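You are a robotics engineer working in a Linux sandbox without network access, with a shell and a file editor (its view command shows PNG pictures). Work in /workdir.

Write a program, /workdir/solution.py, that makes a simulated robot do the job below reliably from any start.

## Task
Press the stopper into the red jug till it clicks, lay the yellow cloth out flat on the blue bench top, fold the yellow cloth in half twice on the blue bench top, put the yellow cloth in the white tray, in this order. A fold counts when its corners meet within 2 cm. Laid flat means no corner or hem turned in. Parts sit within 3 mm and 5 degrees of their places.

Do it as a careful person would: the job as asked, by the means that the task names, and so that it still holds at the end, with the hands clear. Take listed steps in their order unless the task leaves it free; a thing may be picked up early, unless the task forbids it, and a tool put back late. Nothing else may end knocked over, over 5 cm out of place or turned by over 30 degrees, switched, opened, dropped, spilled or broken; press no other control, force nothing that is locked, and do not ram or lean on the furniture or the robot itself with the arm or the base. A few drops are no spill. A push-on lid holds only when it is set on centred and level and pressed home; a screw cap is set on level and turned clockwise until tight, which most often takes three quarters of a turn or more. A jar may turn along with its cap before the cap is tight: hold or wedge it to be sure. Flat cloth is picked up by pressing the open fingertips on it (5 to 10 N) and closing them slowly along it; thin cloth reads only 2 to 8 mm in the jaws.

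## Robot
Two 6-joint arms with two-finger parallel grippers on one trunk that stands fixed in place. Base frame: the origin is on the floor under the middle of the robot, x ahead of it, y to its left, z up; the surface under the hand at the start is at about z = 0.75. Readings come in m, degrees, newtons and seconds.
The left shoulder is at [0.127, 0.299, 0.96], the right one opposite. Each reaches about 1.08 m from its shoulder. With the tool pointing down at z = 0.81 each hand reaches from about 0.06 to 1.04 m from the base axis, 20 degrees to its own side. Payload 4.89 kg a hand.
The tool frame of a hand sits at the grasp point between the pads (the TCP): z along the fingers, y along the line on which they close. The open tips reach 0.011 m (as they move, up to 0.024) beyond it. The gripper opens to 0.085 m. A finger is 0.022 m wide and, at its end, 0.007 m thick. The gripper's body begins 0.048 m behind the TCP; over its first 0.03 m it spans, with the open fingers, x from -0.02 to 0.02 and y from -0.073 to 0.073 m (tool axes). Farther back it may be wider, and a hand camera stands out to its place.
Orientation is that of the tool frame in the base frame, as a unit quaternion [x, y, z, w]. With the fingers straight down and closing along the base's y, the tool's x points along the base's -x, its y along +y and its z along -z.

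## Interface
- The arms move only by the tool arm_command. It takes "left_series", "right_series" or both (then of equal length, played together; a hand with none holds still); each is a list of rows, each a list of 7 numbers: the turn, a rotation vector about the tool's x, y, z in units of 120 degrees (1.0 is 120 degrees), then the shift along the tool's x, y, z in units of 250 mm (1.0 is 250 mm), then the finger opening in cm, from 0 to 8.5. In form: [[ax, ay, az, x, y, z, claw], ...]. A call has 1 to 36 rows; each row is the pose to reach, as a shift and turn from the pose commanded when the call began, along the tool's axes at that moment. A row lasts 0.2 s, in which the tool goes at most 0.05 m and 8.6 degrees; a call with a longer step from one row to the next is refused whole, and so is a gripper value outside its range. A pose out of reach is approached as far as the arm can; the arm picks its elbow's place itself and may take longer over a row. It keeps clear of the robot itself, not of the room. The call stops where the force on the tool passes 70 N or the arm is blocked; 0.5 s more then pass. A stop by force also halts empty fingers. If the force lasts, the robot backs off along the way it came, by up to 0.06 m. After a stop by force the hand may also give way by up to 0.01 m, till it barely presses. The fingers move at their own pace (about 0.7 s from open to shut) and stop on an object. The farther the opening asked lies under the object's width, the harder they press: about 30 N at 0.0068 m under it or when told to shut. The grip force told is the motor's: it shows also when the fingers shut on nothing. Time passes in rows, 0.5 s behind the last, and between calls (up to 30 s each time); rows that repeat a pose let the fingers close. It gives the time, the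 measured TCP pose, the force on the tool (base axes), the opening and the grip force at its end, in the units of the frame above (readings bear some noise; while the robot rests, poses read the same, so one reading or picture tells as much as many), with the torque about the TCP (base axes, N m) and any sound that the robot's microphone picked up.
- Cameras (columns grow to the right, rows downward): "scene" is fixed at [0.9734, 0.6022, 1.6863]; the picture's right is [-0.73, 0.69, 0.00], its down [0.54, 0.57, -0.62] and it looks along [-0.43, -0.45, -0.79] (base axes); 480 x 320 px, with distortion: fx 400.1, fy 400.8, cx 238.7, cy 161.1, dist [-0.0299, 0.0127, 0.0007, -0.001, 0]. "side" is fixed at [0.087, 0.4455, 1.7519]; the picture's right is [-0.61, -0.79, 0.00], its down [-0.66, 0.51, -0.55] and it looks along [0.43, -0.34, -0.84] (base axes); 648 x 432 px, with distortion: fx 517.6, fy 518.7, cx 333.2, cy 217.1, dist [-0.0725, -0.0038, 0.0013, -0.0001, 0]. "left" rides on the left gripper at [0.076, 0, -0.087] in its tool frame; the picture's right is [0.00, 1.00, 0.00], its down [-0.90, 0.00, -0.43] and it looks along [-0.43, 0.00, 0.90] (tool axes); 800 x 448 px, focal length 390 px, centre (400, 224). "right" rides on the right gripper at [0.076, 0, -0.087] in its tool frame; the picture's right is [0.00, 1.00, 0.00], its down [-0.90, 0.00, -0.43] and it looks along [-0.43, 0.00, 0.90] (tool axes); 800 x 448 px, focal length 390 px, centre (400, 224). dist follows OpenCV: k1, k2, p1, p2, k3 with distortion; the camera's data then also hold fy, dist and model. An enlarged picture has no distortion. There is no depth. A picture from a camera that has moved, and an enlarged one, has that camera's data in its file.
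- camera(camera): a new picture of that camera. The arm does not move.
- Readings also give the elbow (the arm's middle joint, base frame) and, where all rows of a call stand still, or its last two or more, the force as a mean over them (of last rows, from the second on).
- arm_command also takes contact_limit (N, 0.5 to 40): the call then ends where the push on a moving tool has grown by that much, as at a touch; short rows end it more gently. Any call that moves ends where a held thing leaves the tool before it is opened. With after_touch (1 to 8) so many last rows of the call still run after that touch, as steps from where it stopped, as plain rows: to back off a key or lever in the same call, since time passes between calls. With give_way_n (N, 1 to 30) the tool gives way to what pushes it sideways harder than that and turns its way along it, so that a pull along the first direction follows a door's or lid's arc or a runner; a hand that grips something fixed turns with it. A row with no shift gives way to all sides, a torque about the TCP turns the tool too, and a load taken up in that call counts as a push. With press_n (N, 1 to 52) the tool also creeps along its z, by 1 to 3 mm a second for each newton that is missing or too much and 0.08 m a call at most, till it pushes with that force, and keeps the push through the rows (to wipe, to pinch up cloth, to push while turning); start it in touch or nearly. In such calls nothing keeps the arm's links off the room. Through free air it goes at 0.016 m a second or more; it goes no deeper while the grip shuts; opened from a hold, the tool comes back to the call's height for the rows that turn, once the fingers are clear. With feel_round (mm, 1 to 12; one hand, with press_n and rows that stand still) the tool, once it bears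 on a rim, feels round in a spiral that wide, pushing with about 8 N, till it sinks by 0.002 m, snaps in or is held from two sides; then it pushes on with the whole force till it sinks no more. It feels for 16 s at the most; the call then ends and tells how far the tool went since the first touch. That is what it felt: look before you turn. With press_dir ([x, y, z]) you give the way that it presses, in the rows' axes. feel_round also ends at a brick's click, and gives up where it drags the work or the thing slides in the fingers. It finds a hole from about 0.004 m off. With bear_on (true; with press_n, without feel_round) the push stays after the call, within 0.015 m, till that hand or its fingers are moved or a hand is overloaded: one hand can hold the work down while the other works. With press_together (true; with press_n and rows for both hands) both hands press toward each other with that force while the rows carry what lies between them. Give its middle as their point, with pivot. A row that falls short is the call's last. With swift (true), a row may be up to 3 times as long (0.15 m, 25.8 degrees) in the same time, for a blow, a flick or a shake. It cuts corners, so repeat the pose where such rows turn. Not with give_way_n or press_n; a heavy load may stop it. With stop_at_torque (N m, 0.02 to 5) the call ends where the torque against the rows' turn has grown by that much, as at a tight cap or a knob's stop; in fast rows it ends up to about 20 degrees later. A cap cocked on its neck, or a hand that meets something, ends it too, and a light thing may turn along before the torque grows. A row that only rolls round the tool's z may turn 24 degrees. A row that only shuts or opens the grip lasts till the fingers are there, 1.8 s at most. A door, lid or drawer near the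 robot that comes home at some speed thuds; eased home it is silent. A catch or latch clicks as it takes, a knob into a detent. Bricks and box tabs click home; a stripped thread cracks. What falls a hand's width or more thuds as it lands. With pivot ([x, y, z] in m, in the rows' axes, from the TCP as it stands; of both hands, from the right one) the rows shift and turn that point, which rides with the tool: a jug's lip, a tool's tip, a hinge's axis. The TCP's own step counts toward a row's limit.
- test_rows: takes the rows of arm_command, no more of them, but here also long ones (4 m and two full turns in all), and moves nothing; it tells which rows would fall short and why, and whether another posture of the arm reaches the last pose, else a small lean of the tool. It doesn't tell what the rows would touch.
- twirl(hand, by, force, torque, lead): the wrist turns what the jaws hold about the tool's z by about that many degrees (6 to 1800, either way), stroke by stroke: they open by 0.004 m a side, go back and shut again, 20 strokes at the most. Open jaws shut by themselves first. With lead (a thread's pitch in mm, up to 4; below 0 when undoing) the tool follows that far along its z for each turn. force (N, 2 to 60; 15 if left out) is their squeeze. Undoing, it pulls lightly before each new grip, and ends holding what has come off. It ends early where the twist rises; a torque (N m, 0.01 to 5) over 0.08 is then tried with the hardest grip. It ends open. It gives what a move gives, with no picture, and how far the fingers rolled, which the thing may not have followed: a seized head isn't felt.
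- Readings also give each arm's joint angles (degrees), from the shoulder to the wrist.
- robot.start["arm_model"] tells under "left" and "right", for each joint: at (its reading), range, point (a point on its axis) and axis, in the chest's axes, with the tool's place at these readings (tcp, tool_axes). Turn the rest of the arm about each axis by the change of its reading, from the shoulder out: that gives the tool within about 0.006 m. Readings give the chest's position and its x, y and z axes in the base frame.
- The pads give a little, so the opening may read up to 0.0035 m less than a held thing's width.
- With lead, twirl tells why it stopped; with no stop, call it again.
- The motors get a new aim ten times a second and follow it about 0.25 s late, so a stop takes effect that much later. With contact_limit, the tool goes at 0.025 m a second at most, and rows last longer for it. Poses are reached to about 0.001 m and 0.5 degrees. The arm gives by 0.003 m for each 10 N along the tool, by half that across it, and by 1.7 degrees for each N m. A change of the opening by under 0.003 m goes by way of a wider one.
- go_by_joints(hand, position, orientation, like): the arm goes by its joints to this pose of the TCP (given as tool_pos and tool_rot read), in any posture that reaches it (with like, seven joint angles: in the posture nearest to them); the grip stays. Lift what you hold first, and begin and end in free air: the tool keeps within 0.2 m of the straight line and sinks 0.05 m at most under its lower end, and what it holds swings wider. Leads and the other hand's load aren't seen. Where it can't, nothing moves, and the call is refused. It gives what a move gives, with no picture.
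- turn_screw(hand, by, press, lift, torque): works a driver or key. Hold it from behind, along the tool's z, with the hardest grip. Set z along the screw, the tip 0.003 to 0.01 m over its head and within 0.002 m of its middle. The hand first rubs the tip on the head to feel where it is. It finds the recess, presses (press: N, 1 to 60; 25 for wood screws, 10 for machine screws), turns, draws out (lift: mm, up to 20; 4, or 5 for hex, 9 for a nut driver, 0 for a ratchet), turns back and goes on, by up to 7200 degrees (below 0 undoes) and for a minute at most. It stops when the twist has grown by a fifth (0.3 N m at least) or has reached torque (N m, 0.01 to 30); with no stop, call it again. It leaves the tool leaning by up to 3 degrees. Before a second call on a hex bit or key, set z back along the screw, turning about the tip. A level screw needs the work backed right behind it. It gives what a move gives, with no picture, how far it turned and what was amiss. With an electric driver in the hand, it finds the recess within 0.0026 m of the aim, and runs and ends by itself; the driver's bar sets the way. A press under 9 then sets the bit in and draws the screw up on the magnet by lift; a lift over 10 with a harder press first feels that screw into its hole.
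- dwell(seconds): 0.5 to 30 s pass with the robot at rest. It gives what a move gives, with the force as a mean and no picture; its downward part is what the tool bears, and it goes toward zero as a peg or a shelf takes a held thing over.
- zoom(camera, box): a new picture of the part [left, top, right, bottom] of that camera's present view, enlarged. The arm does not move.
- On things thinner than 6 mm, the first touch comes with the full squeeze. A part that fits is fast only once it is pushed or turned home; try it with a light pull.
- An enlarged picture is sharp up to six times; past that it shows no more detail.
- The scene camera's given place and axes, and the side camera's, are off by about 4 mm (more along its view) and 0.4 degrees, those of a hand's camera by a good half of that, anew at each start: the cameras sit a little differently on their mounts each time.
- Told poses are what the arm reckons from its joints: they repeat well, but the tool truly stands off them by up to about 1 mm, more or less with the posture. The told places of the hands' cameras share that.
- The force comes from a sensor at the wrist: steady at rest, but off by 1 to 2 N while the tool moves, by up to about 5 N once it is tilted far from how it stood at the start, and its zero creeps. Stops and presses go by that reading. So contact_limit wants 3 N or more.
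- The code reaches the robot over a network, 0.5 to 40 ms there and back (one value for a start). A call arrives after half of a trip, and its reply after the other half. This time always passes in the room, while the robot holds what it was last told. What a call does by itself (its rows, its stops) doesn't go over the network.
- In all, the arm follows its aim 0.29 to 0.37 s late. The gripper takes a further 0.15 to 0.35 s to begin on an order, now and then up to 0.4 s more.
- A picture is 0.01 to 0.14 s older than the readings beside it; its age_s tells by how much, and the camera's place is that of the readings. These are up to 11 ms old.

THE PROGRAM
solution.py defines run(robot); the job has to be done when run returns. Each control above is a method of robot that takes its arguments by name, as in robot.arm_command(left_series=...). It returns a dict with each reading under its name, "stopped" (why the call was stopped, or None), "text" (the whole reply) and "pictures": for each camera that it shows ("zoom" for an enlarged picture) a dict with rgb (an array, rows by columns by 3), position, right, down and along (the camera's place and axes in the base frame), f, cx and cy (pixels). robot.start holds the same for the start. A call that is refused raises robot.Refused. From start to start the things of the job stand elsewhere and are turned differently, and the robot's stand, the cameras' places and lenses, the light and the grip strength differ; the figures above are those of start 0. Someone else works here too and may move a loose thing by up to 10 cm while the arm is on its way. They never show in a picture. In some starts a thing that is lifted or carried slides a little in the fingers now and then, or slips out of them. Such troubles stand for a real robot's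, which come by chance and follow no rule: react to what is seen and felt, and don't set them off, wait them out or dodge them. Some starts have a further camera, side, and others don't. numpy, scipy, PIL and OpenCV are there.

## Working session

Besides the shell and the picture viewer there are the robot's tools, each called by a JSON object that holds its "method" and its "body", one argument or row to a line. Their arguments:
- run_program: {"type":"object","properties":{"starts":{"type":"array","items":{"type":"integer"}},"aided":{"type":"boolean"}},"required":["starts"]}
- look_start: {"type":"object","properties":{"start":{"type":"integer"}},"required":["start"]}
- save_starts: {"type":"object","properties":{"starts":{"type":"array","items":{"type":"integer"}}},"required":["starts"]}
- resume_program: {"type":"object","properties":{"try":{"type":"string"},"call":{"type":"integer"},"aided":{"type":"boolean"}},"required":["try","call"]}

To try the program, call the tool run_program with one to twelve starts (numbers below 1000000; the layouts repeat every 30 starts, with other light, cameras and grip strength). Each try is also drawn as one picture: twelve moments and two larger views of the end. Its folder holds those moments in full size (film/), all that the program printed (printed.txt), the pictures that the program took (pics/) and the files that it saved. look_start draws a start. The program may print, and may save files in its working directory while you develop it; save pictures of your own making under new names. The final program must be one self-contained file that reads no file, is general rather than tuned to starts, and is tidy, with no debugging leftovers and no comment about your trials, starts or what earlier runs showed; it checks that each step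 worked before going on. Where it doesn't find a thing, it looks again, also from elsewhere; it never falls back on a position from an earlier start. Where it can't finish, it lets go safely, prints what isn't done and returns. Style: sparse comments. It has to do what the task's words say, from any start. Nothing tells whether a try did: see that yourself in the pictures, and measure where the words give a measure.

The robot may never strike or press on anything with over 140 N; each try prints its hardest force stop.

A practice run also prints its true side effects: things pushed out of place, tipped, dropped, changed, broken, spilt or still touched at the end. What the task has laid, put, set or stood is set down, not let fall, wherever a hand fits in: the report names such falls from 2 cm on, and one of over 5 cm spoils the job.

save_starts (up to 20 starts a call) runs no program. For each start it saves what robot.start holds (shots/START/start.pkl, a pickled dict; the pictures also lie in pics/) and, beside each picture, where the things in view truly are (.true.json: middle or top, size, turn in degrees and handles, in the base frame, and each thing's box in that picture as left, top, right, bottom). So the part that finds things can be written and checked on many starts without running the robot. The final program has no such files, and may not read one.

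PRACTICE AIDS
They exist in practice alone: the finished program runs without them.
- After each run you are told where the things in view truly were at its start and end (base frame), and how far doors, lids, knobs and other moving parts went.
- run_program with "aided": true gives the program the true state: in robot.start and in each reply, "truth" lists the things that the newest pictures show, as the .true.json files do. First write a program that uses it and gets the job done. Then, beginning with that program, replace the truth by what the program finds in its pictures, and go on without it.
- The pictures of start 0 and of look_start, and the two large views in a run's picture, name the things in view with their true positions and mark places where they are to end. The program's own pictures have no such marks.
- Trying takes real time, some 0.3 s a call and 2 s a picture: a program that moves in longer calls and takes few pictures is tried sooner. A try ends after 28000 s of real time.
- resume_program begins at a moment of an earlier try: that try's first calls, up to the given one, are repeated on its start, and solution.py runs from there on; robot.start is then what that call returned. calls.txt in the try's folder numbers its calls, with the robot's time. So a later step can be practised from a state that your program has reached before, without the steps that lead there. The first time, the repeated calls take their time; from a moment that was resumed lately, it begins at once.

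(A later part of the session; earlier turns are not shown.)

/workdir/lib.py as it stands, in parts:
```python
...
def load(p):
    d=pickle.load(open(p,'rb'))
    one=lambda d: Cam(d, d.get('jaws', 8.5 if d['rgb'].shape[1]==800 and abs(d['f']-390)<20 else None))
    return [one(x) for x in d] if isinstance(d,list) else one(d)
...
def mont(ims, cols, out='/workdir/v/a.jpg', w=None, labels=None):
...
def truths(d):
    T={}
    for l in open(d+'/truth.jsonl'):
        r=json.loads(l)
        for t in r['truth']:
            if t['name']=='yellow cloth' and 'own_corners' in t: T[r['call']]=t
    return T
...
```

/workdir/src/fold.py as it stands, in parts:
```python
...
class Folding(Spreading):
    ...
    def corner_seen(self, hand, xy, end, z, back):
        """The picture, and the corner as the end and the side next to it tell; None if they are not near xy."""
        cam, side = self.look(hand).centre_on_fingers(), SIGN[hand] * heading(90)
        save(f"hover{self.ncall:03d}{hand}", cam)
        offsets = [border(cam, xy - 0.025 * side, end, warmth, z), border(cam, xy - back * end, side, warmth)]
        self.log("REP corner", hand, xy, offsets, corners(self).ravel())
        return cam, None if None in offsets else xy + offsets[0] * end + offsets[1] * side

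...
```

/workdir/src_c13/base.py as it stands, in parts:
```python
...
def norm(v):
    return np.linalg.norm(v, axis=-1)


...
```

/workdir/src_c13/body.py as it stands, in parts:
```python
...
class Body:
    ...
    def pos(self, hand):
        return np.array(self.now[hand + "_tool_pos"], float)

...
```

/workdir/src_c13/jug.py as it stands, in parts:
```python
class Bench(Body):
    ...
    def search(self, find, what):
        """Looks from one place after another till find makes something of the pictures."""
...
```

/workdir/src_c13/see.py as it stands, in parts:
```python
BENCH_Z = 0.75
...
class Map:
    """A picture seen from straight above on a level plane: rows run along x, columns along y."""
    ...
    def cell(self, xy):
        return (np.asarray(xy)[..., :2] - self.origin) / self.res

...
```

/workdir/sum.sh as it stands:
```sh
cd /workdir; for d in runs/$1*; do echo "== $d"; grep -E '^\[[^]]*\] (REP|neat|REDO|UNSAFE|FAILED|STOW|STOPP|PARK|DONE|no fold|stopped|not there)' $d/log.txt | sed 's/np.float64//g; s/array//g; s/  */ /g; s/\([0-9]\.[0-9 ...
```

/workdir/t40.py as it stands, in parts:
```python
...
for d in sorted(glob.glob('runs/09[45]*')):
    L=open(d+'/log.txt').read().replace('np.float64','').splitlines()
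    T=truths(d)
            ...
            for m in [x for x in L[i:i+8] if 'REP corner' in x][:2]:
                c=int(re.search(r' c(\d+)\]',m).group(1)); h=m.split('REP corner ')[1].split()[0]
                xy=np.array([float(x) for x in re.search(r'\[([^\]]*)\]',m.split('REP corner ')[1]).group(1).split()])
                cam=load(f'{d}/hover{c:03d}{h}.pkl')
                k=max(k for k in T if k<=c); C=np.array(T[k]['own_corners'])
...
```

{"method": "run_program", "body": {
  "starts": [92,93,66,97,73,77,79,82],
  "aided": true
}}

```text
start 92: the program ran to its end; ended at 832 s after 435 calls; force stops 0; side effects: none; picture: runs/096_start92/film.png
truly, at the start (base frame, m): small red jug middle [0.481, 0.068, 0.842], turned 80.0 degrees; small black stopper middle [0.53, 0.332, 0.77], turned -147.0 degrees; yellow cloth middle [0.635, 0.167, 0.77], its own corners [[0.55, 0.217, 0.751], [0.624, 0.102, 0.751], [0.615, 0.094, 0.767], [0.659, 0.27, 0.751]], 25% lying open; blue bench top top [0.675, -0.07, 0.75], turned -90.0 degrees; tray top [0.545, -0.39, 0.754], turned -90.0 degrees; white tray middle [0.545, -0.39, 0.766], turned -90.0 degrees
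truly, at the end (base frame, m): small red jug middle [0.482, 0.069, 0.842], turned 80.0 degrees; small black stopper middle [0.484, 0.081, 0.931], turned -147.0 degrees; yellow cloth middle [0.534, -0.392, 0.757], its own corners [[0.617, -0.466, 0.757], [0.615, -0.462, 0.755], [0.621, -0.468, 0.755], [0.62, -0.459, 0.756]], 26% lying open; blue bench top top [0.675, -0.07, 0.75], turned -90.0 degrees; tray top [0.545, -0.39, 0.754], turned -90.0 degrees; white tray middle [0.545, -0.39, 0.766], turned -90.0 degrees
Done.

start 93: the program ran to its end; ended at 652 s after 341 calls; force stops 0; side effects: none; picture: runs/096_start93/film.png
truly, at the start (base frame, m): small red jug middle [0.672, 0.066, 0.842], turned 89.0 degrees; small black stopper middle [0.701, 0.323, 0.77], turned -100.0 degrees; yellow cloth middle [0.805, 0.139, 0.772], its own corners [[0.71, 0.2, 0.751], [0.759, 0.05, 0.751], [0.747, 0.107, 0.787], [0.841, 0.222, 0.75]], 26% lying open; blue bench top top [0.825, -0.07, 0.75], turned -90.0 degrees; tray top [0.695, -0.39, 0.754], turned -90.0 degrees; white tray middle [0.695, -0.39, 0.766], turned -90.0 degrees
truly, at the end (base frame, m): small red jug middle [0.672, 0.067, 0.842], turned 89.0 degrees; small black stopper middle [0.673, 0.078, 0.931], turned -102.0 degrees; yellow cloth middle [0.685, -0.392, 0.757], its own corners [[0.763, -0.471, 0.756], [0.764, -0.468, 0.755], [0.763, -0.472, 0.756], [0.751, -0.454, 0.757]], 26% lying open; blue bench top top [0.825, -0.07, 0.75], turned -90.0 degrees; tray top [0.695, -0.39, 0.754], turned -90.0 degrees; white tray middle [0.695, -0.39, 0.766], turned -90.0 degrees
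Done.

start 66: the program ran to its end; ended at 463 s after 254 calls; force stops 0; side effects: none; picture: runs/096_start66/film.png
truly, at the start (base frame, m): small red jug middle [0.669, 0.186, 0.842], turned -144.0 degrees; small black stopper middle [0.664, 0.318, 0.77], turned 68.0 degrees; yellow cloth middle [0.877, 0.183, 0.767], its own corners [[0.78, 0.223, 0.751], [0.859, 0.107, 0.751], [0.866, 0.068, 0.78], [0.949, 0.268, 0.751]], 33% lying open; blue bench top top [0.875, -0.07, 0.75], turned -90.0 degrees; tray top [0.745, -0.39, 0.754], turned -90.0 degrees
truly, at the end (base frame, m): small red jug middle [0.667, 0.187, 0.842], turned -143.0 degrees; small black stopper middle [0.658, 0.18, 0.931], turned 70.0 degrees; yellow cloth middle [0.73, -0.381, 0.757], its own corners [[0.81, -0.3, 0.756], [0.799, -0.317, 0.756], [0.808, -0.3, 0.764], [0.804, -0.301, 0.755]], 26% lying open; blue bench top top [0.875, -0.07, 0.75], turned -90.0 degrees; tray top [0.745, -0.39, 0.754], turned -90.0 degrees; white tray middle [0.745, -0.39, 0.766], turned -90.0 degrees
Done.

start 97: the program ran to its end; ended at 401 s after 215 calls; force stops 0; side effects: none; picture: runs/096_start97/film.png
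truly, at the start (base frame, m): small red jug middle [0.455, 0.174, 0.842], turned -161.0 degrees; small black stopper middle [0.735, 0.471, 0.77], turned 144.0 degrees; yellow cloth middle [0.66, 0.233, 0.772], its own corners [[0.592, 0.285, 0.781], [0.602, 0.154, 0.771], [0.602, 0.213, 0.812], [0.71, 0.305, 0.753]], 26% lying open; blue bench top top [0.725, -0.02, 0.75], turned -90.0 degrees; tray top [0.595, -0.34, 0.754], turned -90.0 degrees; white tray middle [0.595, -0.34, 0.766], turned -90.0 degrees
truly, at the end (base frame, m): small red jug middle [0.455, 0.173, 0.842], turned -161.0 degrees; small black stopper middle [0.444, 0.169, 0.931], turned 137.0 degrees; yellow cloth middle [0.584, -0.345, 0.757], its own corners [[0.662, -0.426, 0.756], [0.661, -0.424, 0.755], [0.66, -0.425, 0.759], [0.663, -0.425, 0.756]], 26% lying open; blue bench top top [0.725, -0.02, 0.75], turned -90.0 degrees; tray top [0.595, -0.34, 0.754], turned -90.0 degrees; white tray middle [0.595, -0.34, 0.766], turned -90.0 degrees
Done.

start 73: the program ran to its end; ended at 819 s after 412 calls; force stops 0; side effects: none; picture: runs/096_start73/film.png
truly, at the start (base frame, m): small red jug middle [0.574, 0.218, 0.842], turned 7.0 degrees; small black stopper middle [0.514, 0.374, 0.77], turned -74.0 degrees; yellow cloth middle [0.812, 0.237, 0.771], its own corners [[0.742, 0.281, 0.782], [0.783, 0.172, 0.751], [0.766, 0.178, 0.765], [0.862, 0.353, 0.751]], 25% lying open; blue bench top top [0.775, -0.02, 0.75], turned -90.0 degrees; tray top [0.645, -0.34, 0.754], turned -90.0 degrees
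truly, at the end (base frame, m): small red jug middle [0.573, 0.218, 0.842], turned 6.0 degrees; small black stopper middle [0.585, 0.219, 0.931], turned -79.0 degrees; yellow cloth middle [0.633, -0.342, 0.757], its own corners [[0.715, -0.265, 0.759], [0.712, -0.263, 0.759], [0.709, -0.261, 0.763], [0.714, -0.263, 0.755]], 27% lying open; blue bench top top [0.775, -0.02, 0.75], turned -90.0 degrees; tray top [0.645, -0.34, 0.754], turned -90.0 degrees; white tray middle [0.645, -0.34, 0.766], turned -90.0 degrees
Done.

start 77: the program ran to its end; ended at 821 s after 429 calls; force stops 0; side effects: none; picture: runs/096_start77/film.png
truly, at the start (base frame, m): small red jug middle [0.593, 0.063, 0.842], turned -152.0 degrees; small black stopper middle [0.642, 0.365, 0.77], turned 130.0 degrees; yellow cloth middle [0.825, 0.196, 0.771], its own corners [[0.734, 0.172, 0.772], [0.835, 0.097, 0.751], [0.791, 0.121, 0.788], [0.788, 0.278, 0.75]], 22% lying open; blue bench top top [0.825, -0.07, 0.75], turned -90.0 degrees; tray top [0.695, -0.39, 0.754], turned -90.0 degrees; white tray middle [0.695, -0.39, 0.766], turned -90.0 degrees
truly, at the end (base frame, m): small red jug middle [0.593, 0.061, 0.842], turned -152.0 degrees; small black stopper middle [0.583, 0.055, 0.931], turned 129.0 degrees; yellow cloth middle [0.715, 0.014, 0.752], its own corners [[0.798, 0.176, 0.761], [0.783, -0.151, 0.766], [0.784, -0.155, 0.751], [0.8, 0.168, 0.751]], 49% lying open; blue bench top top [0.825, -0.07, 0.75], turned -90.0 degrees; tray top [0.695, -0.39, 0.754], turned -90.0 degrees; white tray middle [0.695, -0.39, 0.766], turned -90.0 degrees
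Stopped: the folds kept coming out badly
Not done: the cloth is not folded twice; the cloth is not in the tray

start 79: the program ran to its end; ended at 426 s after 234 calls; force stops 0; side effects: none; picture: runs/096_start79/film.png
truly, at the start (base frame, m): small red jug middle [0.427, 0.024, 0.842], turned -112.0 degrees; small black stopper middle [0.42, 0.237, 0.77], turned -11.0 degrees; yellow cloth middle [0.637, 0.179, 0.768], its own corners [[0.521, 0.219, 0.76], [0.586, 0.091, 0.751], [0.636, 0.052, 0.752], [0.662, 0.251, 0.751]], 32% lying open; blue bench top top [0.675, -0.07, 0.75], turned -90.0 degrees; tray top [0.545, -0.39, 0.754], turned -90.0 degrees; white tray middle [0.545, -0.39, 0.766], turned -90.0 degrees
truly, at the end (base frame, m): small red jug middle [0.428, 0.026, 0.842], turned -112.0 degrees; small black stopper middle [0.424, 0.015, 0.931], turned -12.0 degrees; yellow cloth middle [0.535, -0.396, 0.757], its own corners [[0.619, -0.475, 0.755], [0.613, -0.473, 0.758], [0.613, -0.479, 0.759], [0.615, -0.472, 0.755]], 27% lying open; blue bench top top [0.675, -0.07, 0.75], turned -90.0 degrees; tray top [0.545, -0.39, 0.754], turned -90.0 degrees; white tray middle [0.545, -0.39, 0.766], turned -90.0 degrees
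Done.

start 82: the program ran to its end; ended at 614 s after 295 calls; force stops 0; side effects: none; picture: runs/096_start82/film.png
truly, at the start (base frame, m): small red jug middle [0.431, 0.36, 0.842], turned 59.0 degrees; small black stopper middle [0.537, 0.191, 0.77], turned -97.0 degrees; yellow cloth middle [0.748, 0.214, 0.767], its own corners [[0.657, 0.236, 0.771], [0.72, 0.13, 0.751], [0.815, 0.075, 0.751], [0.759, 0.301, 0.751]], 36% lying open; blue bench top top [0.725, -0.02, 0.75], turned -90.0 degrees; tray top [0.595, -0.34, 0.754], turned -90.0 degrees; white tray middle [0.595, -0.34, 0.766], turned -90.0 degrees
truly, at the end (base frame, m): small red jug middle [0.436, 0.504, 0.842], turned 59.0 degrees; small black stopper middle [0.442, 0.514, 0.931], turned -101.0 degrees; yellow cloth middle [0.584, 0.043, 0.753], its own corners [[0.396, 0.167, 0.751], [0.552, -0.093, 0.762], [0.731, -0.127, 0.751], [0.724, 0.202, 0.751]], 74% lying open; blue bench top top [0.725, -0.02, 0.75], turned -90.0 degrees; tray top [0.595, -0.34, 0.754], turned -90.0 degrees; white tray middle [0.595, -0.34, 0.766], turned -90.0 degrees
EXC
```

```bash
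cd /workdir && sh sum.sh 096_start82 | grep -vE 'REP (corner|edges|taut|lean)' | cut -c1-200 | tail -30; tail -25 runs/096_start82/log.txt | cut -c1-250
```

```text
== runs/096_start82
[39.5 c24] STOPPERED
[208.0 c108] REP flat [330. 330. 330. 325.] [1. 1. 1. 1.] 1.0
[226.5 c118] REP gripped [(0.0015, 20.3), (0.0015, 20.4)] {'left': ([0.374 , 0.1458]), 'right': ([ 0.374 , -0.1458])} [ 0.364 0.163 0.776 0.36 -0.147 0.781 0.682 -0.168 0.751 0.682 0.16 0.751]
[229.7 c120] REP top [0.0015, 0.0015] (+1,+163,z-12) (-0,-147,z-3) (+158,-166,z-149) (+161,+162,z-149) w292 [-0.3 -0.8 0.5]
[236.4 c126] REP laid [ 0.664 0.163 0.775 0.663 -0.155 0.783 0.69 -0.169 0.751 0.685 0.159 0.751] [-0.9 -0.9 0.7] [0.1 0.7 0.5]
[237.9 c127] REP opened [ 0.676 0.165 0.751 0.678 -0.157 0.777 0.69 -0.169 0.751 0.685 0.159 0.751]
[241.4 c130] REP skew 0.0020
[245.5 c132] neat? -180:338/2/2 -90:168/4/3 1:340/1/6 91:163/3/9
[245.5 c132] REP seen spread 334 (-8,-167,z1) (+3,+160,z8) (+5,+167,z1) (+1,-161,z1)
[245.5 c132] REDO
[418.4 c215] REP flat [333. 330. 330. 329.] [ 1. 16. 1. 1.] 1.0
[437.9 c225] REP gripped [(0.0015, 19.4), (0.0012, 19.2)] {'left': ([0.374 , 0.1478]), 'right': ([ 0.373 , -0.1478])} [ 0.361 0.163 0.78 0.393 -0.13 0.761 0.679 -0.175 0.751 0.683 0.155 0.751]
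[440.7 c226] REP slipped stopped in row 12 (right hand): the held thing left the tool; the commanded pose is now the measured one
[465.9 c238] REDO
                                   ~~~~~~~~~^^^^^^^^^^^^^
  File "solution.py", line 1206, in comb
    hidden = SIDE - min(s.length for s in shape.sides() if abs(s.out @ side.out) < 0.5)
                    ~~~^^^^^^^^^^^^^^^^^^^^^^^^^^^^^^^^^^^^^^^^^^^^^^^^^^^^^^^^^^^^^^^^
ValueError: min() iterable argument is empty
[614.3 1275s c295] flat? -141:406 r30 t8 |m51 q0.0| -93:125 r2 t0 |m1 q0.0| 1:339 r4 t2 |m7 q0.7| 92:373 r27 t0 |m12 q0.3|
Traceback (most recent call last):
  File "solution.py", line 1667, in run
    try: f(robot)
         ~^^^^^^^
  File "solution.py", line 1626, in run
    if not job.attempt(job.do_all):
           ~~~~~~~~~~~^^^^^^^^^^^^
  File "solution.py", line 1616, in attempt
    work()
    ~~~~^^
  File "solution.py", line 1606, in do_all
    self.do_cloth()
    ~~~~~~~~~~~~~^^
  File "solution.py", line 1585, in do_cloth
    shape = self.lay_flat()
  File "solution.py", line 1307, in lay_flat
    shape = self.tidy(shape)
  File "solution.py", line 1278, in tidy
    wound, target = wound + turn * self.comb(shape, side), None
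                                   ~~~~~~~~~^^^^^^^^^^^^^
  File "solution.py", line 1206, in comb
    hidden = SIDE - min(s.length for s in shape.sides() if abs(s.out @ side.out) < 0.5)
                    ~~~^^^^^^^^^^^^^^^^^^^^^^^^^^^^^^^^^^^^^^^^^^^^^^^^^^^^^^^^^^^^^^^^
ValueError: min() iterable argument is empty
```

```bash
cd /workdir && for s in 92 93 66 97 73 77 79; do sh sum.sh 096_start$s | grep -E '==|REP flat|REP seen|neat|REDO|UNSAFE|FAILED|REP gripped|slipped|STOW|DONE' | uniq | sed 's/REP //; s/{.*//' | cut -c1-130; done
```

```text
== runs/096_start92
[209.0 c113] flat [331. 319. 319. 327.] [1. 1. 1. 2.] 0.96
[242.5 c130] gripped [(0.0017, 36.2), (0.0017, 35.8)] 
[262.9 c146] neat? -176:335/1/1 -86:166/4/2 4:342/1/4 96:167/4/9
[262.9 c146] seen spread 334 (+14,+167,z1) (-12,-163,z1) (-15,-166,z3) (+13,+161,z2)
[283.0 c153] neat? 180:165/1/1 -89:347/2/4 5:168/5/11 91:333/1/1
[283.0 c153] seen spread 335 (-168,+5,z1) (+164,-3,z1) (+166,-6,z3) (-162,+5,z2)
[283.0 c153] REDO
[382.4 c199] flat [328. 334. 330. 331.] [1. 1. 1. 1.] 1.0
[402.4 c209] gripped [(0.0017, 35.2), (0.0012, 35.8)] 
[423.0 c225] neat? -179:342/2/5 -88:166/3/4 0:335/1/3 90:168/2/6
[423.0 c225] seen spread 333 (+3,+166,z1) (+3,-162,z1) (-4,-167,z2) (-2,+163,z2)
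[443.1 c232] neat? -92:338/1/2 -2:168/5/6 89:343/2/4 179:164/2/3
[443.1 c232] seen spread 334 (-166,-4,z1) (+162,+9,z1) (+167,+2,z1) (-163,-8,z2)
[460.9 c242] gripped [(0.002, 36.6), (0.002, 36.0)] 
[476.4 c253] neat? -93:170/1/5 -4:168/7/7 86:171/1/5 176:172/2/3
[476.4 c253] seen spread 13 (-1,+2,z2) (-5,+5,z1) (+2,-3,z2) (+3,-5,z2)
[476.4 c253] REDO
[633.3 c320] flat [322. 330. 332. 325.] [7. 5. 1. 1.] 0.97
[672.8 c339] gripped [(0.0017, 35.9), (0.0017, 35.9)] 
[693.3 c355] neat? -178:339/1/4 -86:169/1/4 3:336/4/3 93:166/1/1
[693.3 c355] seen spread 336 (+6,+168,z6) (-8,-160,z1) (-2,-168,z1) (+2,+160,z17)
[713.5 c362] neat? -91:340/2/6 0:166/1/2 89:338/1/4 179:166/3/3
[713.5 c362] seen spread 337 (-168,-3,z6) (+160,+1,z1) (+169,+7,z1) (-161,-6,z17)
[731.2 c372] gripped [(0.002, 36.3), (0.0023, 5.0)] 
[746.9 c383] neat? -179:172/1/3 -89:169/1/3 0:169/2/5 90:170/1/5
[746.9 c383] seen spread 12 (+4,+1,z4) (-8,-0,z1) (+2,+5,z1) (+3,-5,z1)
[746.9 c383] neat? -179:172/1/3 -89:169/1/3 0:169/2/5 90:170/1/5
[746.9 c383] seen spread 12 (+4,+1,z4) (-8,-0,z1) (+2,+5,z1) (+3,-5,z1)
[774.4 c396] gripped [(0.0032, 35.8)] 
[794.4 c405] neat? -178:170/1/1 -87:177/2/3 5:173/2/7 94:169/1/1
[794.4 c405] seen spread 9 (-1,+2,z7) (-3,-2,z5) (+3,+4,z5) (+2,-5,z6)
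[794.4 c405] STOWED
[832.1 c435] DONE
== runs/096_start93
[220.6 c119] flat [326. 327. 333. 324.] [10. 1. 1. 1.] 0.97
[238.5 c129] gripped [(0.0015, 43.7), (0.0015, 43.9)] 
[257.5 c144] neat? -179:342/4/4 -88:167/1/7 1:332/5/2 89:166/5/4
[257.5 c144] seen spread 331 (-6,-166,z1) (+0,-157,z1) (+2,+165,z1) (+3,+157,z6)
[277.2 c151] neat? -91:339/3/3 -1:167/9/4 89:338/2/5 179:164/1/5
[277.2 c151] seen spread 336 (+168,+0,z1) (+158,+6,z1) (-167,-4,z1) (-159,-3,z6)
[277.2 c151] REDO
[473.0 c234] flat [321. 328. 329. 326.] [4. 2. 6. 1.] 0.97
[491.4 c244] gripped [(0.0015, 43.9), (0.0015, 43.7)] 
[510.4 c259] neat? -179:340/4/3 -89:168/3/6 1:338/5/2 90:168/1/7
[510.4 c259] seen spread 329 (-2,-162,z1) (-4,-164,z1) (+4,+165,z6) (+2,+161,z11)
[529.9 c266] neat? -179:164/1/5 -90:338/2/2 1:172/3/8 91:340/4/5
[529.9 c266] seen spread 329 (+163,-1,z1) (+164,-3,z1) (-165,+3,z7) (-162,+0,z10)
[547.3 c276] gripped [(0.0019, 43.0), (0.0025, 7.5)] 
[562.1 c287] neat? -92:171/1/4 -2:168/4/6 86:170/1/1 178:172/1/4
[562.1 c287] seen spread 23 (+5,+4,z2) (+4,+3,z1) (+2,+5,z3) (-11,-12,z2)
[562.1 c287] neat? -92:171/1/4 -2:168/4/6 86:170/1/1 178:172/1/4
[562.1 c287] seen spread 23 (+5,+4,z2) (+4,+3,z1) (+2,+5,z3) (-11,-12,z2)
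[588.5 c300] gripped [(0.0028, 43.6)] 
[608.2 c309] neat? -91:175/1/4 2:171/4/8 89:168/1/0 179:172/1/3
[608.2 c309] seen spread 22 (+3,+5,z6) (+4,+2,z5) (+3,+6,z6) (-9,-12,z7)
[608.2 c309] STOWED
[652.0 c341] DONE
== runs/096_start66
[285.9 c144] flat [325. 326. 331. 333.] [1. 1. 7. 1.] 0.98
[304.7 c154] gripped [(0.0016, 22.2), (0.0016, 22.3)] 
[323.2 c169] neat? 179:337/4/2 -89:168/2/7 0:338/5/2 91:159/2/1
[323.2 c169] seen spread 334 (+6,+164,z8) (-9,-156,z19) (-1,-169,z4) (+4,+160,z1)
[342.7 c176] neat? -92:334/3/2 -2:166/2/5 89:342/2/2 -179:161/3/3
[342.7 c176] seen spread 335 (+165,-2,z8) (-157,+5,z19) (-170,-3,z3) (+162,+0,z1)
[359.7 c186] gripped [(0.0024, 22.6), (0.002, 23.0)] 
[375.5 c197] neat? -93:168/1/4 -7:168/4/2 87:167/2/3 173:170/1/1
[375.5 c197] seen spread 20 (+3,-5,z3) (-4,+13,z3) (+3,-3,z13) (-3,-4,z1)
[375.5 c197] neat? -93:168/1/4 -7:168/4/2 87:167/2/3 173:170/1/1
[375.5 c197] seen spread 20 (+3,-5,z3) (-4,+13,z3) (+3,-3,z13) (-3,-4,z1)
[402.5 c210] gripped [(0.0032, 22.9)] 
[421.9 c219] neat? 180:170/1/1 -89:169/1/3 -2:172/6/3 92:174/1/5
[421.9 c219] seen spread 21 (+5,-5,z6) (-6,+13,z6) (+3,-5,z14) (-1,-4,z5)
[421.9 c219] STOWED
[462.8 c254] DONE
== runs/096_start97
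[223.5 c113] flat [327. 328. 332. 329.] [1. 2. 3. 1.] 0.97
[243.0 c123] gripped [(0.0015, 27.8), (0.0015, 27.9)] 
[264.2 c139] neat? 179:336/5/4 -88:169/1/8 -0:331/5/1 90:162/3/5
[264.2 c139] seen spread 328 (+2,-163,z2) (+1,-162,z1) (-3,+165,z1) (+2,+159,z6)
[284.6 c146] neat? -180:168/1/5 -90:336/3/3 -0:162/3/5 89:337/4/5
[284.6 c146] seen spread 331 (+164,+2,z2) (+164,+1,z1) (-167,-4,z2) (-161,+1,z6)
[303.0 c156] gripped [(0.0019, 27.5), (0.0019, 27.6)] 
[318.6 c167] neat? -178:170/2/3 -88:175/3/3 6:167/5/10 91:164/1/1
[318.6 c167] seen spread 8 (-2,+1,z2) (-3,+1,z1) (+1,-0,z6) (+5,-1,z1)
[318.6 c167] neat? -178:170/2/3 -88:175/3/3 6:167/5/10 91:164/1/1
[318.6 c167] seen spread 8 (-2,+1,z2) (-3,+1,z1) (+1,-0,z6) (+5,-1,z1)
[346.4 c180] gripped [(0.0034, 27.8)] 
[366.9 c189] neat? -91:176/1/3 2:171/3/7 89:168/2/1 179:172/1/2
[366.9 c189] seen spread 4 (+1,+1,z6) (-0,-1,z5) (-1,+0,z9) (+2,-0,z6)
[366.9 c189] STOWED
[401.0 c215] DONE
== runs/096_start73
[393.1 c189] flat [334. 331. 330. 331.] [1. 1. 1. 1.] 1.0
[426.5 c206] gripped [(0.0017, 34.0), (0.002, 2.6)] 
[445.6 c220] neat? -95:164/3/2 -5:340/1/4 86:176/5/11 177:338/2/2
[445.6 c220] seen spread 340 (-3,-166,z8) (+23,-153,z1) (-8,+174,z1) (-14,+145,z15)
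[445.6 c220] REDO
[643.0 c310] flat [326. 331. 326. 321.] [ 1. 1. 1. 21.] 0.99
[662.1 c320] gripped [(0.0017, 34.1), (0.0017, 33.7)] 
[682.0 c335] neat? -91:163/3/1 -1:336/3/0 87:168/2/0 -180:340/3/6
[682.0 c335] seen spread 330 (-7,+163,z19) (+1,-162,z21) (+7,-166,z1) (-0,+164,z13)
[702.4 c342] neat? 179:168/1/3 -88:338/2/5 0:166/6/1 92:336/1/4
[702.4 c342] seen spread 329 (+163,+1,z19) (-163,+5,z18) (-165,-0,z1) (+164,-5,z13)
[720.9 c352] gripped [(0.002, 33.5), (0.002, 33.8)] 
[737.1 c363] neat? -93:168/2/2 -3:169/4/2 87:165/1/3 176:170/1/2
[737.1 c363] seen spread 14 (+3,+3,z9) (-4,-1,z7) (-5,-1,z12) (+4,-3,z1)
[737.1 c363] neat? -93:168/2/2 -3:169/4/2 87:165/1/3 176:170/1/2
[737.1 c363] seen spread 14 (+3,+3,z9) (-4,-1,z7) (-5,-1,z12) (+4,-3,z1)
[764.4 c376] gripped [(0.0031, 34.0)] 
[784.7 c385] neat? -179:169/1/2 -90:169/1/2 0:172/1/4 91:171/1/5
[784.7 c385] seen spread 10 (+2,+2,z9) (-1,+0,z9) (-4,-2,z13) (+1,-0,z5)
[784.7 c385] STOWED
[818.9 c412] DONE
== runs/096_start77
[242.2 c131] flat [327. 329. 329. 334.] [ 1. 1. 10. 1.] 0.98
[260.5 c141] gripped [(0.0015, 30.0), (0.0015, 29.7)] 
[280.8 c157] neat? -179:337/2/5 -90:168/3/4 1:340/3/1 91:168/1/1
[280.8 c157] seen spread 336 (+3,+168,z4) (-1,-162,z15) (-4,-168,z12) (+4,+162,z2)
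[300.4 c164] neat? -91:337/2/4 -2:166/6/2 89:339/1/1 179:167/2/4
[300.4 c164] seen spread 336 (+168,+3,z5) (-163,-3,z15) (-168,-1,z12) (+162,+1,z2)
[300.4 c164] REDO
[507.9 c258] flat [329. 324. 315. 321.] [ 1. 1. 9. 14.] 0.97
[525.9 c268] gripped [(0.0015, 30.2), (0.0015, 29.7)] 
[547.4 c285] neat? -93:165/3/4 -4:339/2/1 88:170/2/12 177:335/2/7
[547.4 c285] seen spread 332 (+5,-168,z1) (-3,+164,z1) (-7,+162,z2) (+5,-157,z2)
[547.4 c285] REDO
[743.4 c372] flat [326. 325. 321. 326.] [2. 1. 1. 1.] 0.99
[761.4 c382] gripped [(0.0015, 29.3), (0.0015, 29.9)] 
[783.0 c399] neat? -92:171/3/6 -2:334/3/1 87:164/4/0 177:337/12/18
[783.0 c399] seen spread 331 (+7,-166,z11) (-8,+160,z16) (-7,+164,z1) (+9,-158,z1)
[783.0 c399] REDO
[783.0 c399] FAILED the folds kept coming out badly
[821.0 c429] DONE
== runs/096_start79
[248.0 c127] flat [331. 330. 331. 320.] [1. 1. 1. 5.] 0.98
[266.1 c137] gripped [(0.0015, 39.8), (0.0015, 39.9)] 
[287.9 c154] neat? -180:342/1/4 -91:171/2/2 1:342/1/6 89:169/1/0
[287.9 c154] seen spread 334 (+3,-166,z2) (+3,+164,z3) (+3,+168,z1) (-7,-165,z1)
[307.8 c161] neat? -179:170/2/2 -88:345/1/4 2:168/2/3 92:342/1/3
[307.8 c161] seen spread 335 (+167,-1,z2) (-164,+7,z3) (-168,+6,z1) (+165,-11,z1)
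[325.8 c171] gripped [(0.0019, 40.0), (0.0019, 39.2)] 
[341.2 c182] neat? -92:169/2/3 -3:170/1/2 87:168/1/3 177:172/1/1
[341.2 c182] seen spread 9 (+3,+4,z2) (-4,-1,z3) (-1,+2,z4) (+2,-5,z1)
[341.2 c182] neat? -92:169/2/3 -3:170/1/2 87:168/1/3 177:172/1/1
[341.2 c182] seen spread 9 (+3,+4,z2) (-4,-1,z3) (-1,+2,z4) (+2,-5,z1)
[367.9 c195] gripped [(0.0028, 39.8)] 
[387.9 c204] neat? 179:169/1/2 -91:172/1/4 1:174/1/5 91:167/1/2
[387.9 c204] seen spread 8 (+4,+0,z5) (-2,-2,z8) (-2,+4,z9) (+0,-3,z5)
[387.9 c204] STOWED
[425.9 c234] DONE
```

```bash
cd /workdir && cat > t43.py <<'E'
from lib import *
import re
ims=[];lab=[]
for d in sorted(glob.glob('runs/'+sys.argv[1]+'*')):
    L=open(d+'/log.txt').read().replace('np.float64','').splitlines()
    T=truths(d)
    for i,l in enumerate(L):
        if 'REP skew' in l:
            for m in [x for x in L[max(i-8,0):i] if 'REP corner' in x][-2:]:
                c=int(re.search(r' c(\d+)\]',m).group(1)); h=m.split('REP corner ')[1].split()[0]
                xy=np.array([float(x) for x in re.search(r'\[([^\]]*)\]',m.split('REP corner ')[1]).group(1).split()])
                k=max(k for k in T if k<=c); C=np.array(T[k]['own_corners'])
                near=C[norm(C[:,:2]-xy)<0.06]
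                if len(near)!=2 or abs(xy[1])<0.12: continue
                cam=load(f'{d}/hover{c:03d}{h}.pkl')
                M=Map(cam,xy-[0.01,0.01*np.sign(xy[1])],0.06,0.0004,BENCH_Z+0.002)
                im=np.ascontiguousarray(np.clip(M.rgb,0,255).astype(np.uint8)[::-1,::-1])
                for p in near:
                    q=cam.pos+(p-cam.pos)*(cam.pos[2]-0.752)/(cam.pos[2]-p[2])
                    r,cc=np.array(im.shape[:2])-1-M.cell(q)
                    cv2.circle(im,(int(cc),int(r)),3,(255,255,255),1)
                ims.append(im);lab.append(f'{d[14:]} {c}{h[0]} d{norm(near[0]-near[1])*1000:.0f} z'+','.join('%.0f'%((z-.75)*1000) for z in near[:,2]))
mont(ims,6,labels=lab,w=300)
E
python3 t43.py 096; grep -h stray runs/096_start82/log.txt | head -3
```

```text
[245.5 468s c132] stray 179.0
```

View /workdir/v/a.jpg

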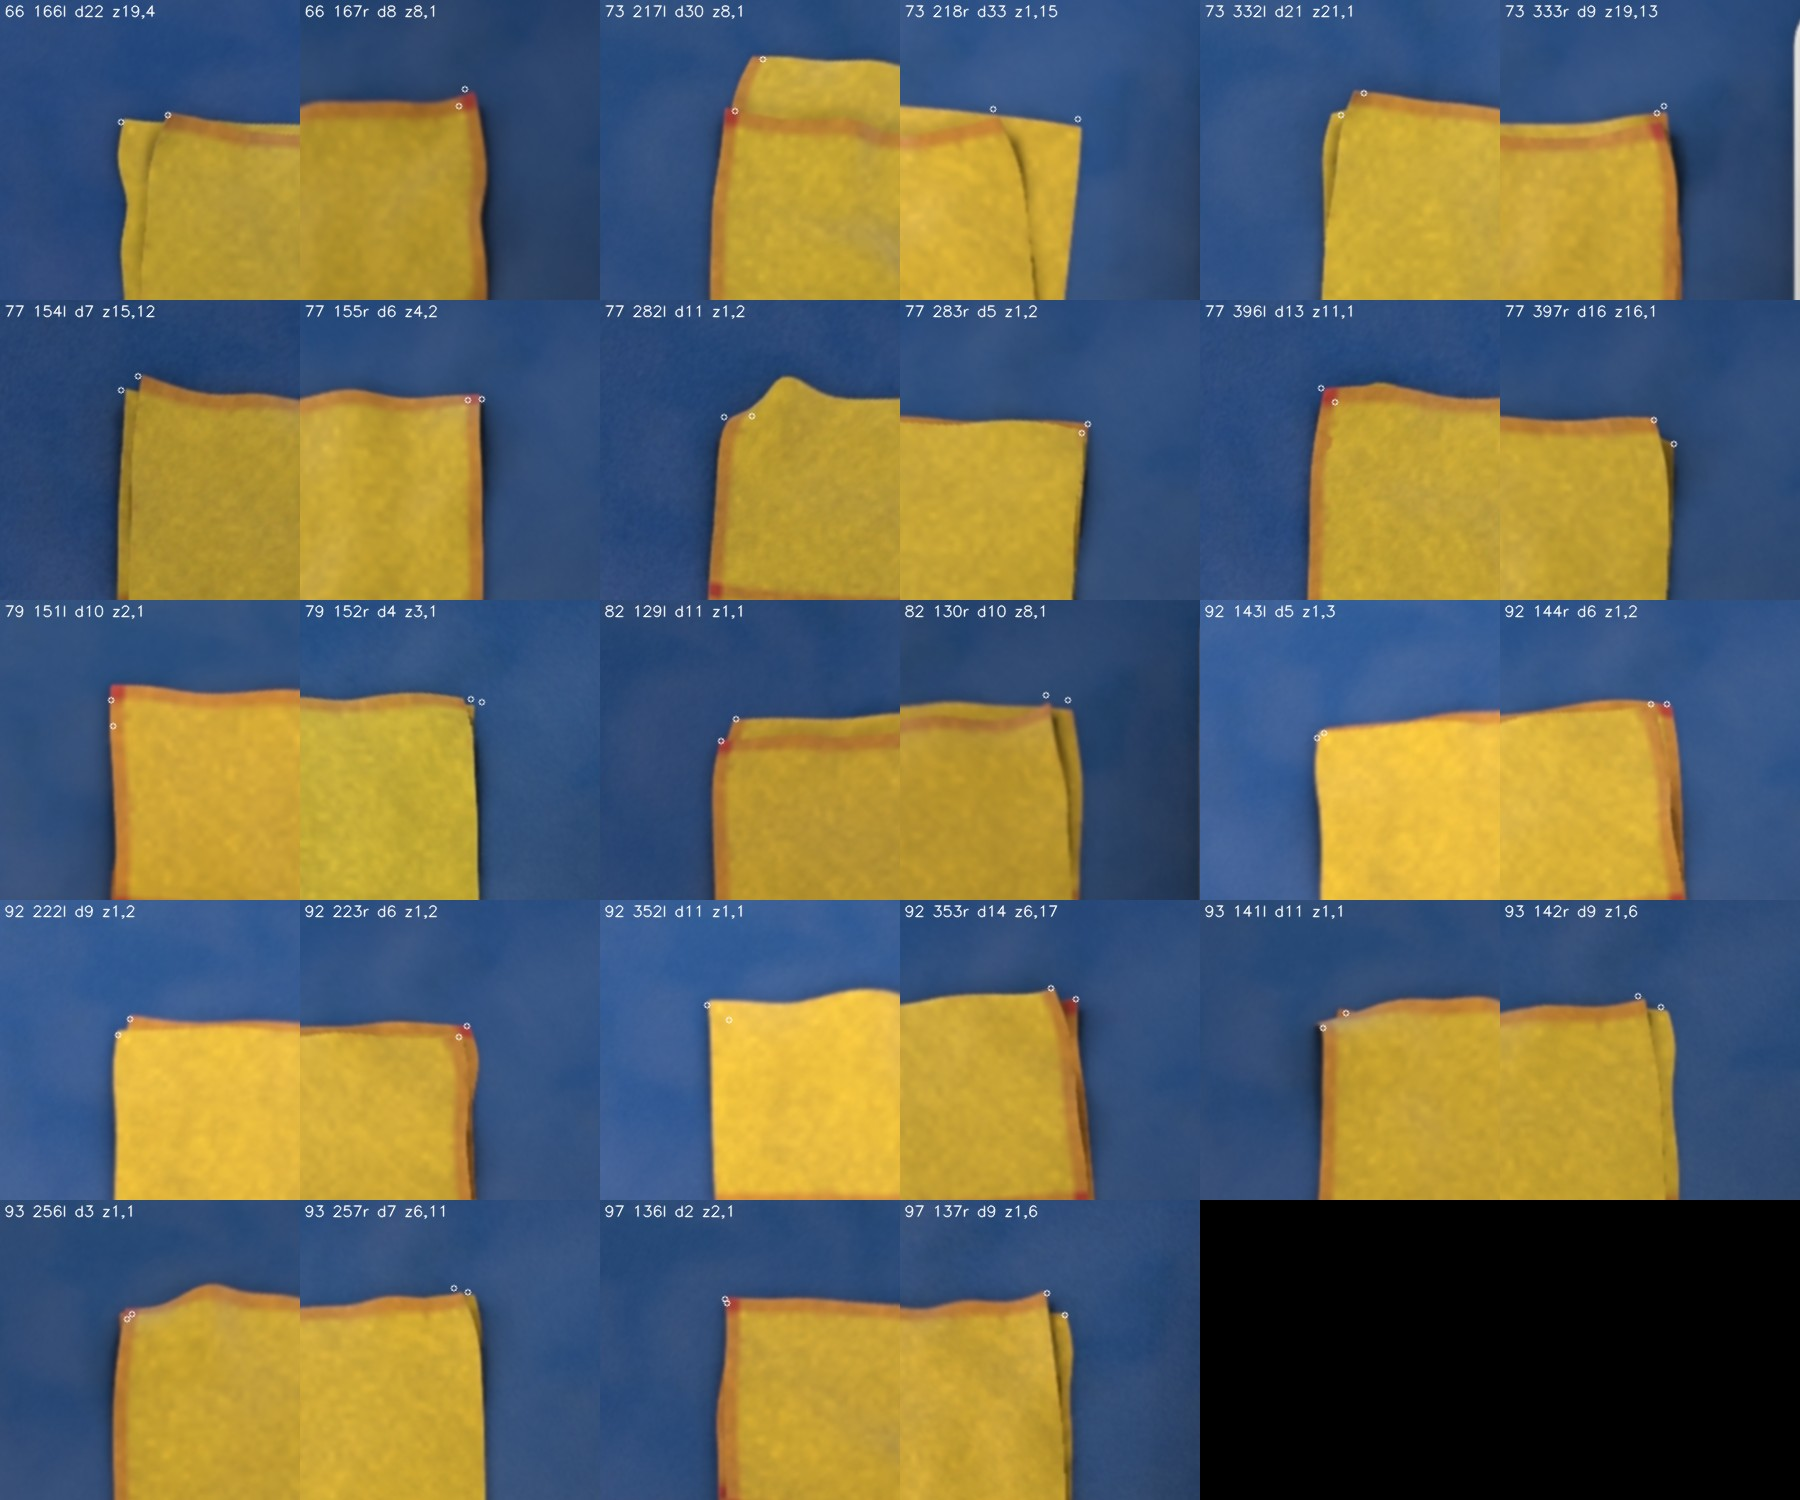

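```bash
cd /workdir && f() { awk -v a=$2 -v b=$3 '{match($0,/ c[0-9]+\]/); c=substr($0,RSTART+2,RLENGTH-3)+0; if (c>=a && c<=b) print}' runs/096_start$1/log.txt | grep -E 'REP' | grep -vE 'lean|edges' | sed 's/np.float64//g; s/array//g; s/  */ /g; s/\([0-9]\.[0-9]\{4\}\)[0-9e-]*/\1/g; s/^\[[^c]*c/[c/; s/REP //' | cut -c1-200; echo; }; f 93 270 287; f 66 148 197; f 73 200 218; f 82 220 226
```

```text
[c273] corner left [0.4495 0.0821] [(-0.0039), (0.0010)] [ 0.78 -0.089 0.751 0.781 -0.087 0.751 0.455 -0.083 0.738 0.453 -0.08 0.751]
[c274] corner right [ 0.4495 -0.0821] [(-0.0014), (0.0020)] [ 0.78 -0.089 0.751 0.781 -0.087 0.751 0.455 -0.083 0.738 0.453 -0.08 0.751]
[c276] gripped [(0.0019, 43.0), (0.0025, 7.5)] {'left': ([0.4755, 0.0611]), 'right': ([ 0.473 , -0.0621])} [ 0.78 -0.089 0.751 0.781 -0.087 0.751 0.464 -0.083 0.775 0.478 -0.068 0.762]
[c278] top [0.0019, 0.0025] (+155,-84,z-149) (+155,-82,z-149) (+0,-81,z-11) (+0,-67,z-31) w123 [-0.5 0.1 -1.4]
[c279] corner left [0.7898 0.0821] [(0.0040), (-0.0044)] [ 0.78 -0.089 0.751 0.781 -0.087 0.751 0.626 -0.084 0.889 0.626 -0.07 0.869]
[c280] corner right [ 0.7874 -0.09 ] [(-0.0004), (0.0005)] [ 0.78 -0.089 0.751 0.781 -0.087 0.751 0.626 -0.084 0.889 0.626 -0.07 0.869]
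[c281] laid [ 0.782 -0.089 0.753 0.782 -0.087 0.753 0.769 -0.088 0.776 0.766 -0.074 0.756] [-0.5 0.2 -1.5] [-0.3 0.7 0.7]
[c282] opened [ 0.783 -0.089 0.752 0.782 -0.088 0.751 0.78 -0.09 0.753 0.767 -0.073 0.752]
[c284] corner left [0.7938 0.0776] [(0.0045), (0.0010)] [ 0.783 -0.089 0.752 0.782 -0.088 0.751 0.78 -0.09 0.753 0.767 -0.073 0.752]
[c285] corner right [ 0.7869 -0.0905] [(0.0005), (0.0025)] [ 0.783 -0.089 0.752 0.782 -0.088 0.751 0.78 -0.09 0.753 0.767 -0.073 0.752]
[c285] skew -0.0015
[c287] seen spread 23 (+5,+4,z2) (+4,+3,z1) (+2,+5,z3) (-11,-12,z2)
[c287] seen spread 23 (+5,+4,z2) (+4,+3,z1) (+2,+5,z3) (-11,-12,z2)

[c151] corner left [0.497 0.1651] [(-0.0154), (0.0055)] [ 0.509 -0.158 0.734 0.519 0.164 0.732 0.83 0.177 0.757 0.828 -0.153 0.751]
[c152] corner right [ 0.497 -0.1651] [(-0.0169), (-0.0049)] [ 0.509 -0.158 0.734 0.519 0.164 0.732 0.83 0.177 0.757 0.828 -0.153 0.751]
[c154] gripped [(0.0016, 22.2), (0.0016, 22.3)] {'left': ([0.524 , 0.1486]), 'right': ([ 0.524 , -0.1381])} [ 0.507 -0.149 0.784 0.512 0.154 0.778 0.83 0.177 0.757 0.828 -0.153 0.751]
[c156] top [0.0016, 0.0016] (+0,-154,z-0) (+0,+148,z-8) (+161,+163,z-142) (+154,-166,z-148) w286 [-0.3 0. -0.1]
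[c157] corner left [0.8242 0.1808] [(0.0070), (-0.0054)] [ 0.674 -0.143 0.899 0.67 0.159 0.891 0.83 0.176 0.757 0.828 -0.153 0.751]
[c158] corner right [ 0.8316 -0.1519] [(-0.0034), (0.0075)] [ 0.674 -0.143 0.899 0.67 0.159 0.891 0.83 0.176 0.757 0.828 -0.153 0.751]
[c159] taut 0.2897 0.3302 -0.11
[c160] taut 0.2927 0.3302 0.64
[c161] taut 0.2957 0.3302 -0.01
[c162] taut 0.2987 0.3302 0.15
[c163] laid [ 0.812 -0.152 0.787 0.815 0.163 0.78 0.831 0.176 0.757 0.835 -0.153 0.751] [-0.6 -0.4 0.6] [-0.7 -0.8 -0.6]
[c164] opened [ 0.828 -0.156 0.772 0.823 0.163 0.769 0.831 0.177 0.754 0.835 -0.153 0.751]
[c166] corner left [0.8312 0.1753] [(0.0020), (0.0005)] [ 0.838 -0.157 0.758 0.823 0.163 0.769 0.831 0.177 0.754 0.836 -0.153 0.751]
[c167] corner right [ 0.8281 -0.1594] [(0.0090), (0.0040)] [ 0.838 -0.157 0.758 0.823 0.163 0.769 0.831 0.177 0.754 0.836 -0.153 0.751]
[c167] skew -0.0035
[c169] seen spread 334 (+6,+164,z8) (-9,-156,z19) (-1,-169,z4) (+4,+160,z1)
[c176] seen spread 335 (+165,-2,z8) (-157,+5,z19) (-170,-3,z3) (+162,+0,z1)
[c183] corner left [0.4997 0.0805] [(-0.0054), (-0.0009)] [0.837 0.075 0.758 0.512 0.075 0.763 0.502 0.082 0.745 0.834 0.073 0.751]
[c184] corner right [ 0.4997 -0.0805] [(-0.0029), (0.0065)] [0.837 0.075 0.758 0.512 0.075 0.763 0.502 0.082 0.745 0.834 0.073 0.751]
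[c186] gripped [(0.0024, 22.6), (0.002, 23.0)] {'left': ([0.5267, 0.0575]), 'right': ([ 0.5247, -0.065 ])} [0.837 0.075 0.758 0.524 0.06 0.77 0.511 0.077 0.782 0.834 0.073 0.751]
[c188] top [0.0024, 0.002] (+155,+91,z-141) (+0,+65,z-22) (-2,+82,z-3) (+152,+89,z-148) w124 [-0.2 -0.2 0.1]
[c189] corner left [0.8419 0.0674] [(2.7755), (0.0075)] [0.837 0.075 0.758 0.681 0.055 0.877 0.68 0.072 0.896 0.834 0.073 0.751]
[c190] corner right [ 0.8337 -0.0984] [(0.0035), (-0.0034)] [0.837 0.075 0.758 0.681 0.055 0.877 0.68 0.072 0.896 0.834 0.073 0.751]
[c191] laid [0.849 0.073 0.754 0.822 0.054 0.767 0.825 0.07 0.787 0.842 0.073 0.75 ] [-1.5 -0.4 4.6] [-0.9 -1.1 0. ]
[c192] opened [0.85 0.073 0.754 0.84 0.054 0.761 0.843 0.07 0.778 0.844 0.072 0.751]
[c194] corner left [0.8419 0.0749] [(0.0180), (0.0005)] [0.85 0.073 0.753 0.843 0.055 0.753 0.85 0.071 0.763 0.844 0.072 0.751]
[c195] corner right [ 0.8372 -0.0949] [(0.0095), (2.7755)] [0.85 0.073 0.753 0.843 0.055 0.753 0.85 0.071 0.763 0.844 0.072 0.751]
[c195] skew 0.0005
[c197] seen spread 20 (+3,-5,z3) (-4,+13,z3) (+3,-3,z13) (-3,-4,z1)
[c197] seen spread 20 (+3,-5,z3) (-4,+13,z3) (+3,-3,z13) (-3,-4,z1)

[c203] corner left [0.397 0.1663] [(-0.0109), (0.0045)] [ 0.408 0.169 0.739 0.736 0.162 0.751 0.736 -0.168 0.751 0.413 -0.159 0.734]
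[c204] corner right [ 0.397 -0.1663] [(-0.0094), (-0.0009)] [ 0.408 0.169 0.739 0.736 0.162 0.751 0.736 -0.168 0.751 0.413 -0.159 0.734]
[c206] gripped [(0.0017, 34.0), (0.002, 2.6)] {'left': ([0.424 , 0.1488]), 'right': ([ 0.424 , -0.1433])} [ 0.41 0.161 0.78 0.736 0.162 0.751 0.734 -0.169 0.751 0.414 -0.126 0.777]
[c208] top [0.0017, 0.002] (+0,+159,z-6) (+165,+157,z-149) (+158,-173,z-149) (-0,-129,z-8) w292 [-0.7 -0.4 -0.3]
[c209] corner left [0.7296 0.1687] [(0.0085), (0.0030)] [ 0.572 0.161 0.894 0.737 0.161 0.751 0.733 -0.169 0.751 0.574 -0.127 0.892]
[c210] corner right [ 0.733 -0.1655] [(-0.0019), (0.0045)] [ 0.572 0.161 0.894 0.737 0.161 0.751 0.733 -0.169 0.751 0.574 -0.127 0.892]
[c211] taut 0.2952 0.3327 0.35
[c212] taut 0.2982 0.3327 0.55
[c213] taut 0.3012 0.3327 0.15
[c214] laid [ 0.722 0.165 0.782 0.765 0.156 0.751 0.734 -0.171 0.751 0.714 -0.135 0.781] [-1.1 -0.4 1.1] [-1.4 -1.2 -0.9]
[c215] opened [ 0.739 0.169 0.758 0.765 0.156 0.751 0.734 -0.171 0.751 0.728 -0.142 0.765]
[c217] corner left [0.7381 0.1717] [(0.0265), (0.0040)] [ 0.739 0.169 0.758 0.765 0.156 0.751 0.734 -0.171 0.751 0.728 -0.142 0.765]
[c218] corner right [ 0.731 -0.17 ] [(0.0030), (0.0005)] [ 0.739 0.169 0.758 0.765 0.156 0.751 0.734 -0.171 0.751 0.728 -0.142 0.765]
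[c218] skew 0.0035

[c222] corner left [0.347 0.1683] [(-0.0169), (0.0015)] [ 0.362 0.168 0.735 0.348 -0.162 0.752 0.683 -0.173 0.751 0.684 0.156 0.751]
[c223] corner right [ 0.347 -0.1683] [(-0.0039), (0.0015)] [ 0.362 0.168 0.735 0.348 -0.162 0.752 0.683 -0.173 0.751 0.684 0.156 0.751]
[c225] gripped [(0.0015, 19.4), (0.0012, 19.2)] {'left': ([0.374 , 0.1478]), 'right': ([ 0.373 , -0.1478])} [ 0.361 0.163 0.78 0.393 -0.13 0.761 0.679 -0.175 0.751 0.683 0.155 0.751]
[c226] slipped stopped in row 12 (right hand): the held thing left the tool; the commanded pose is now the measured one
```

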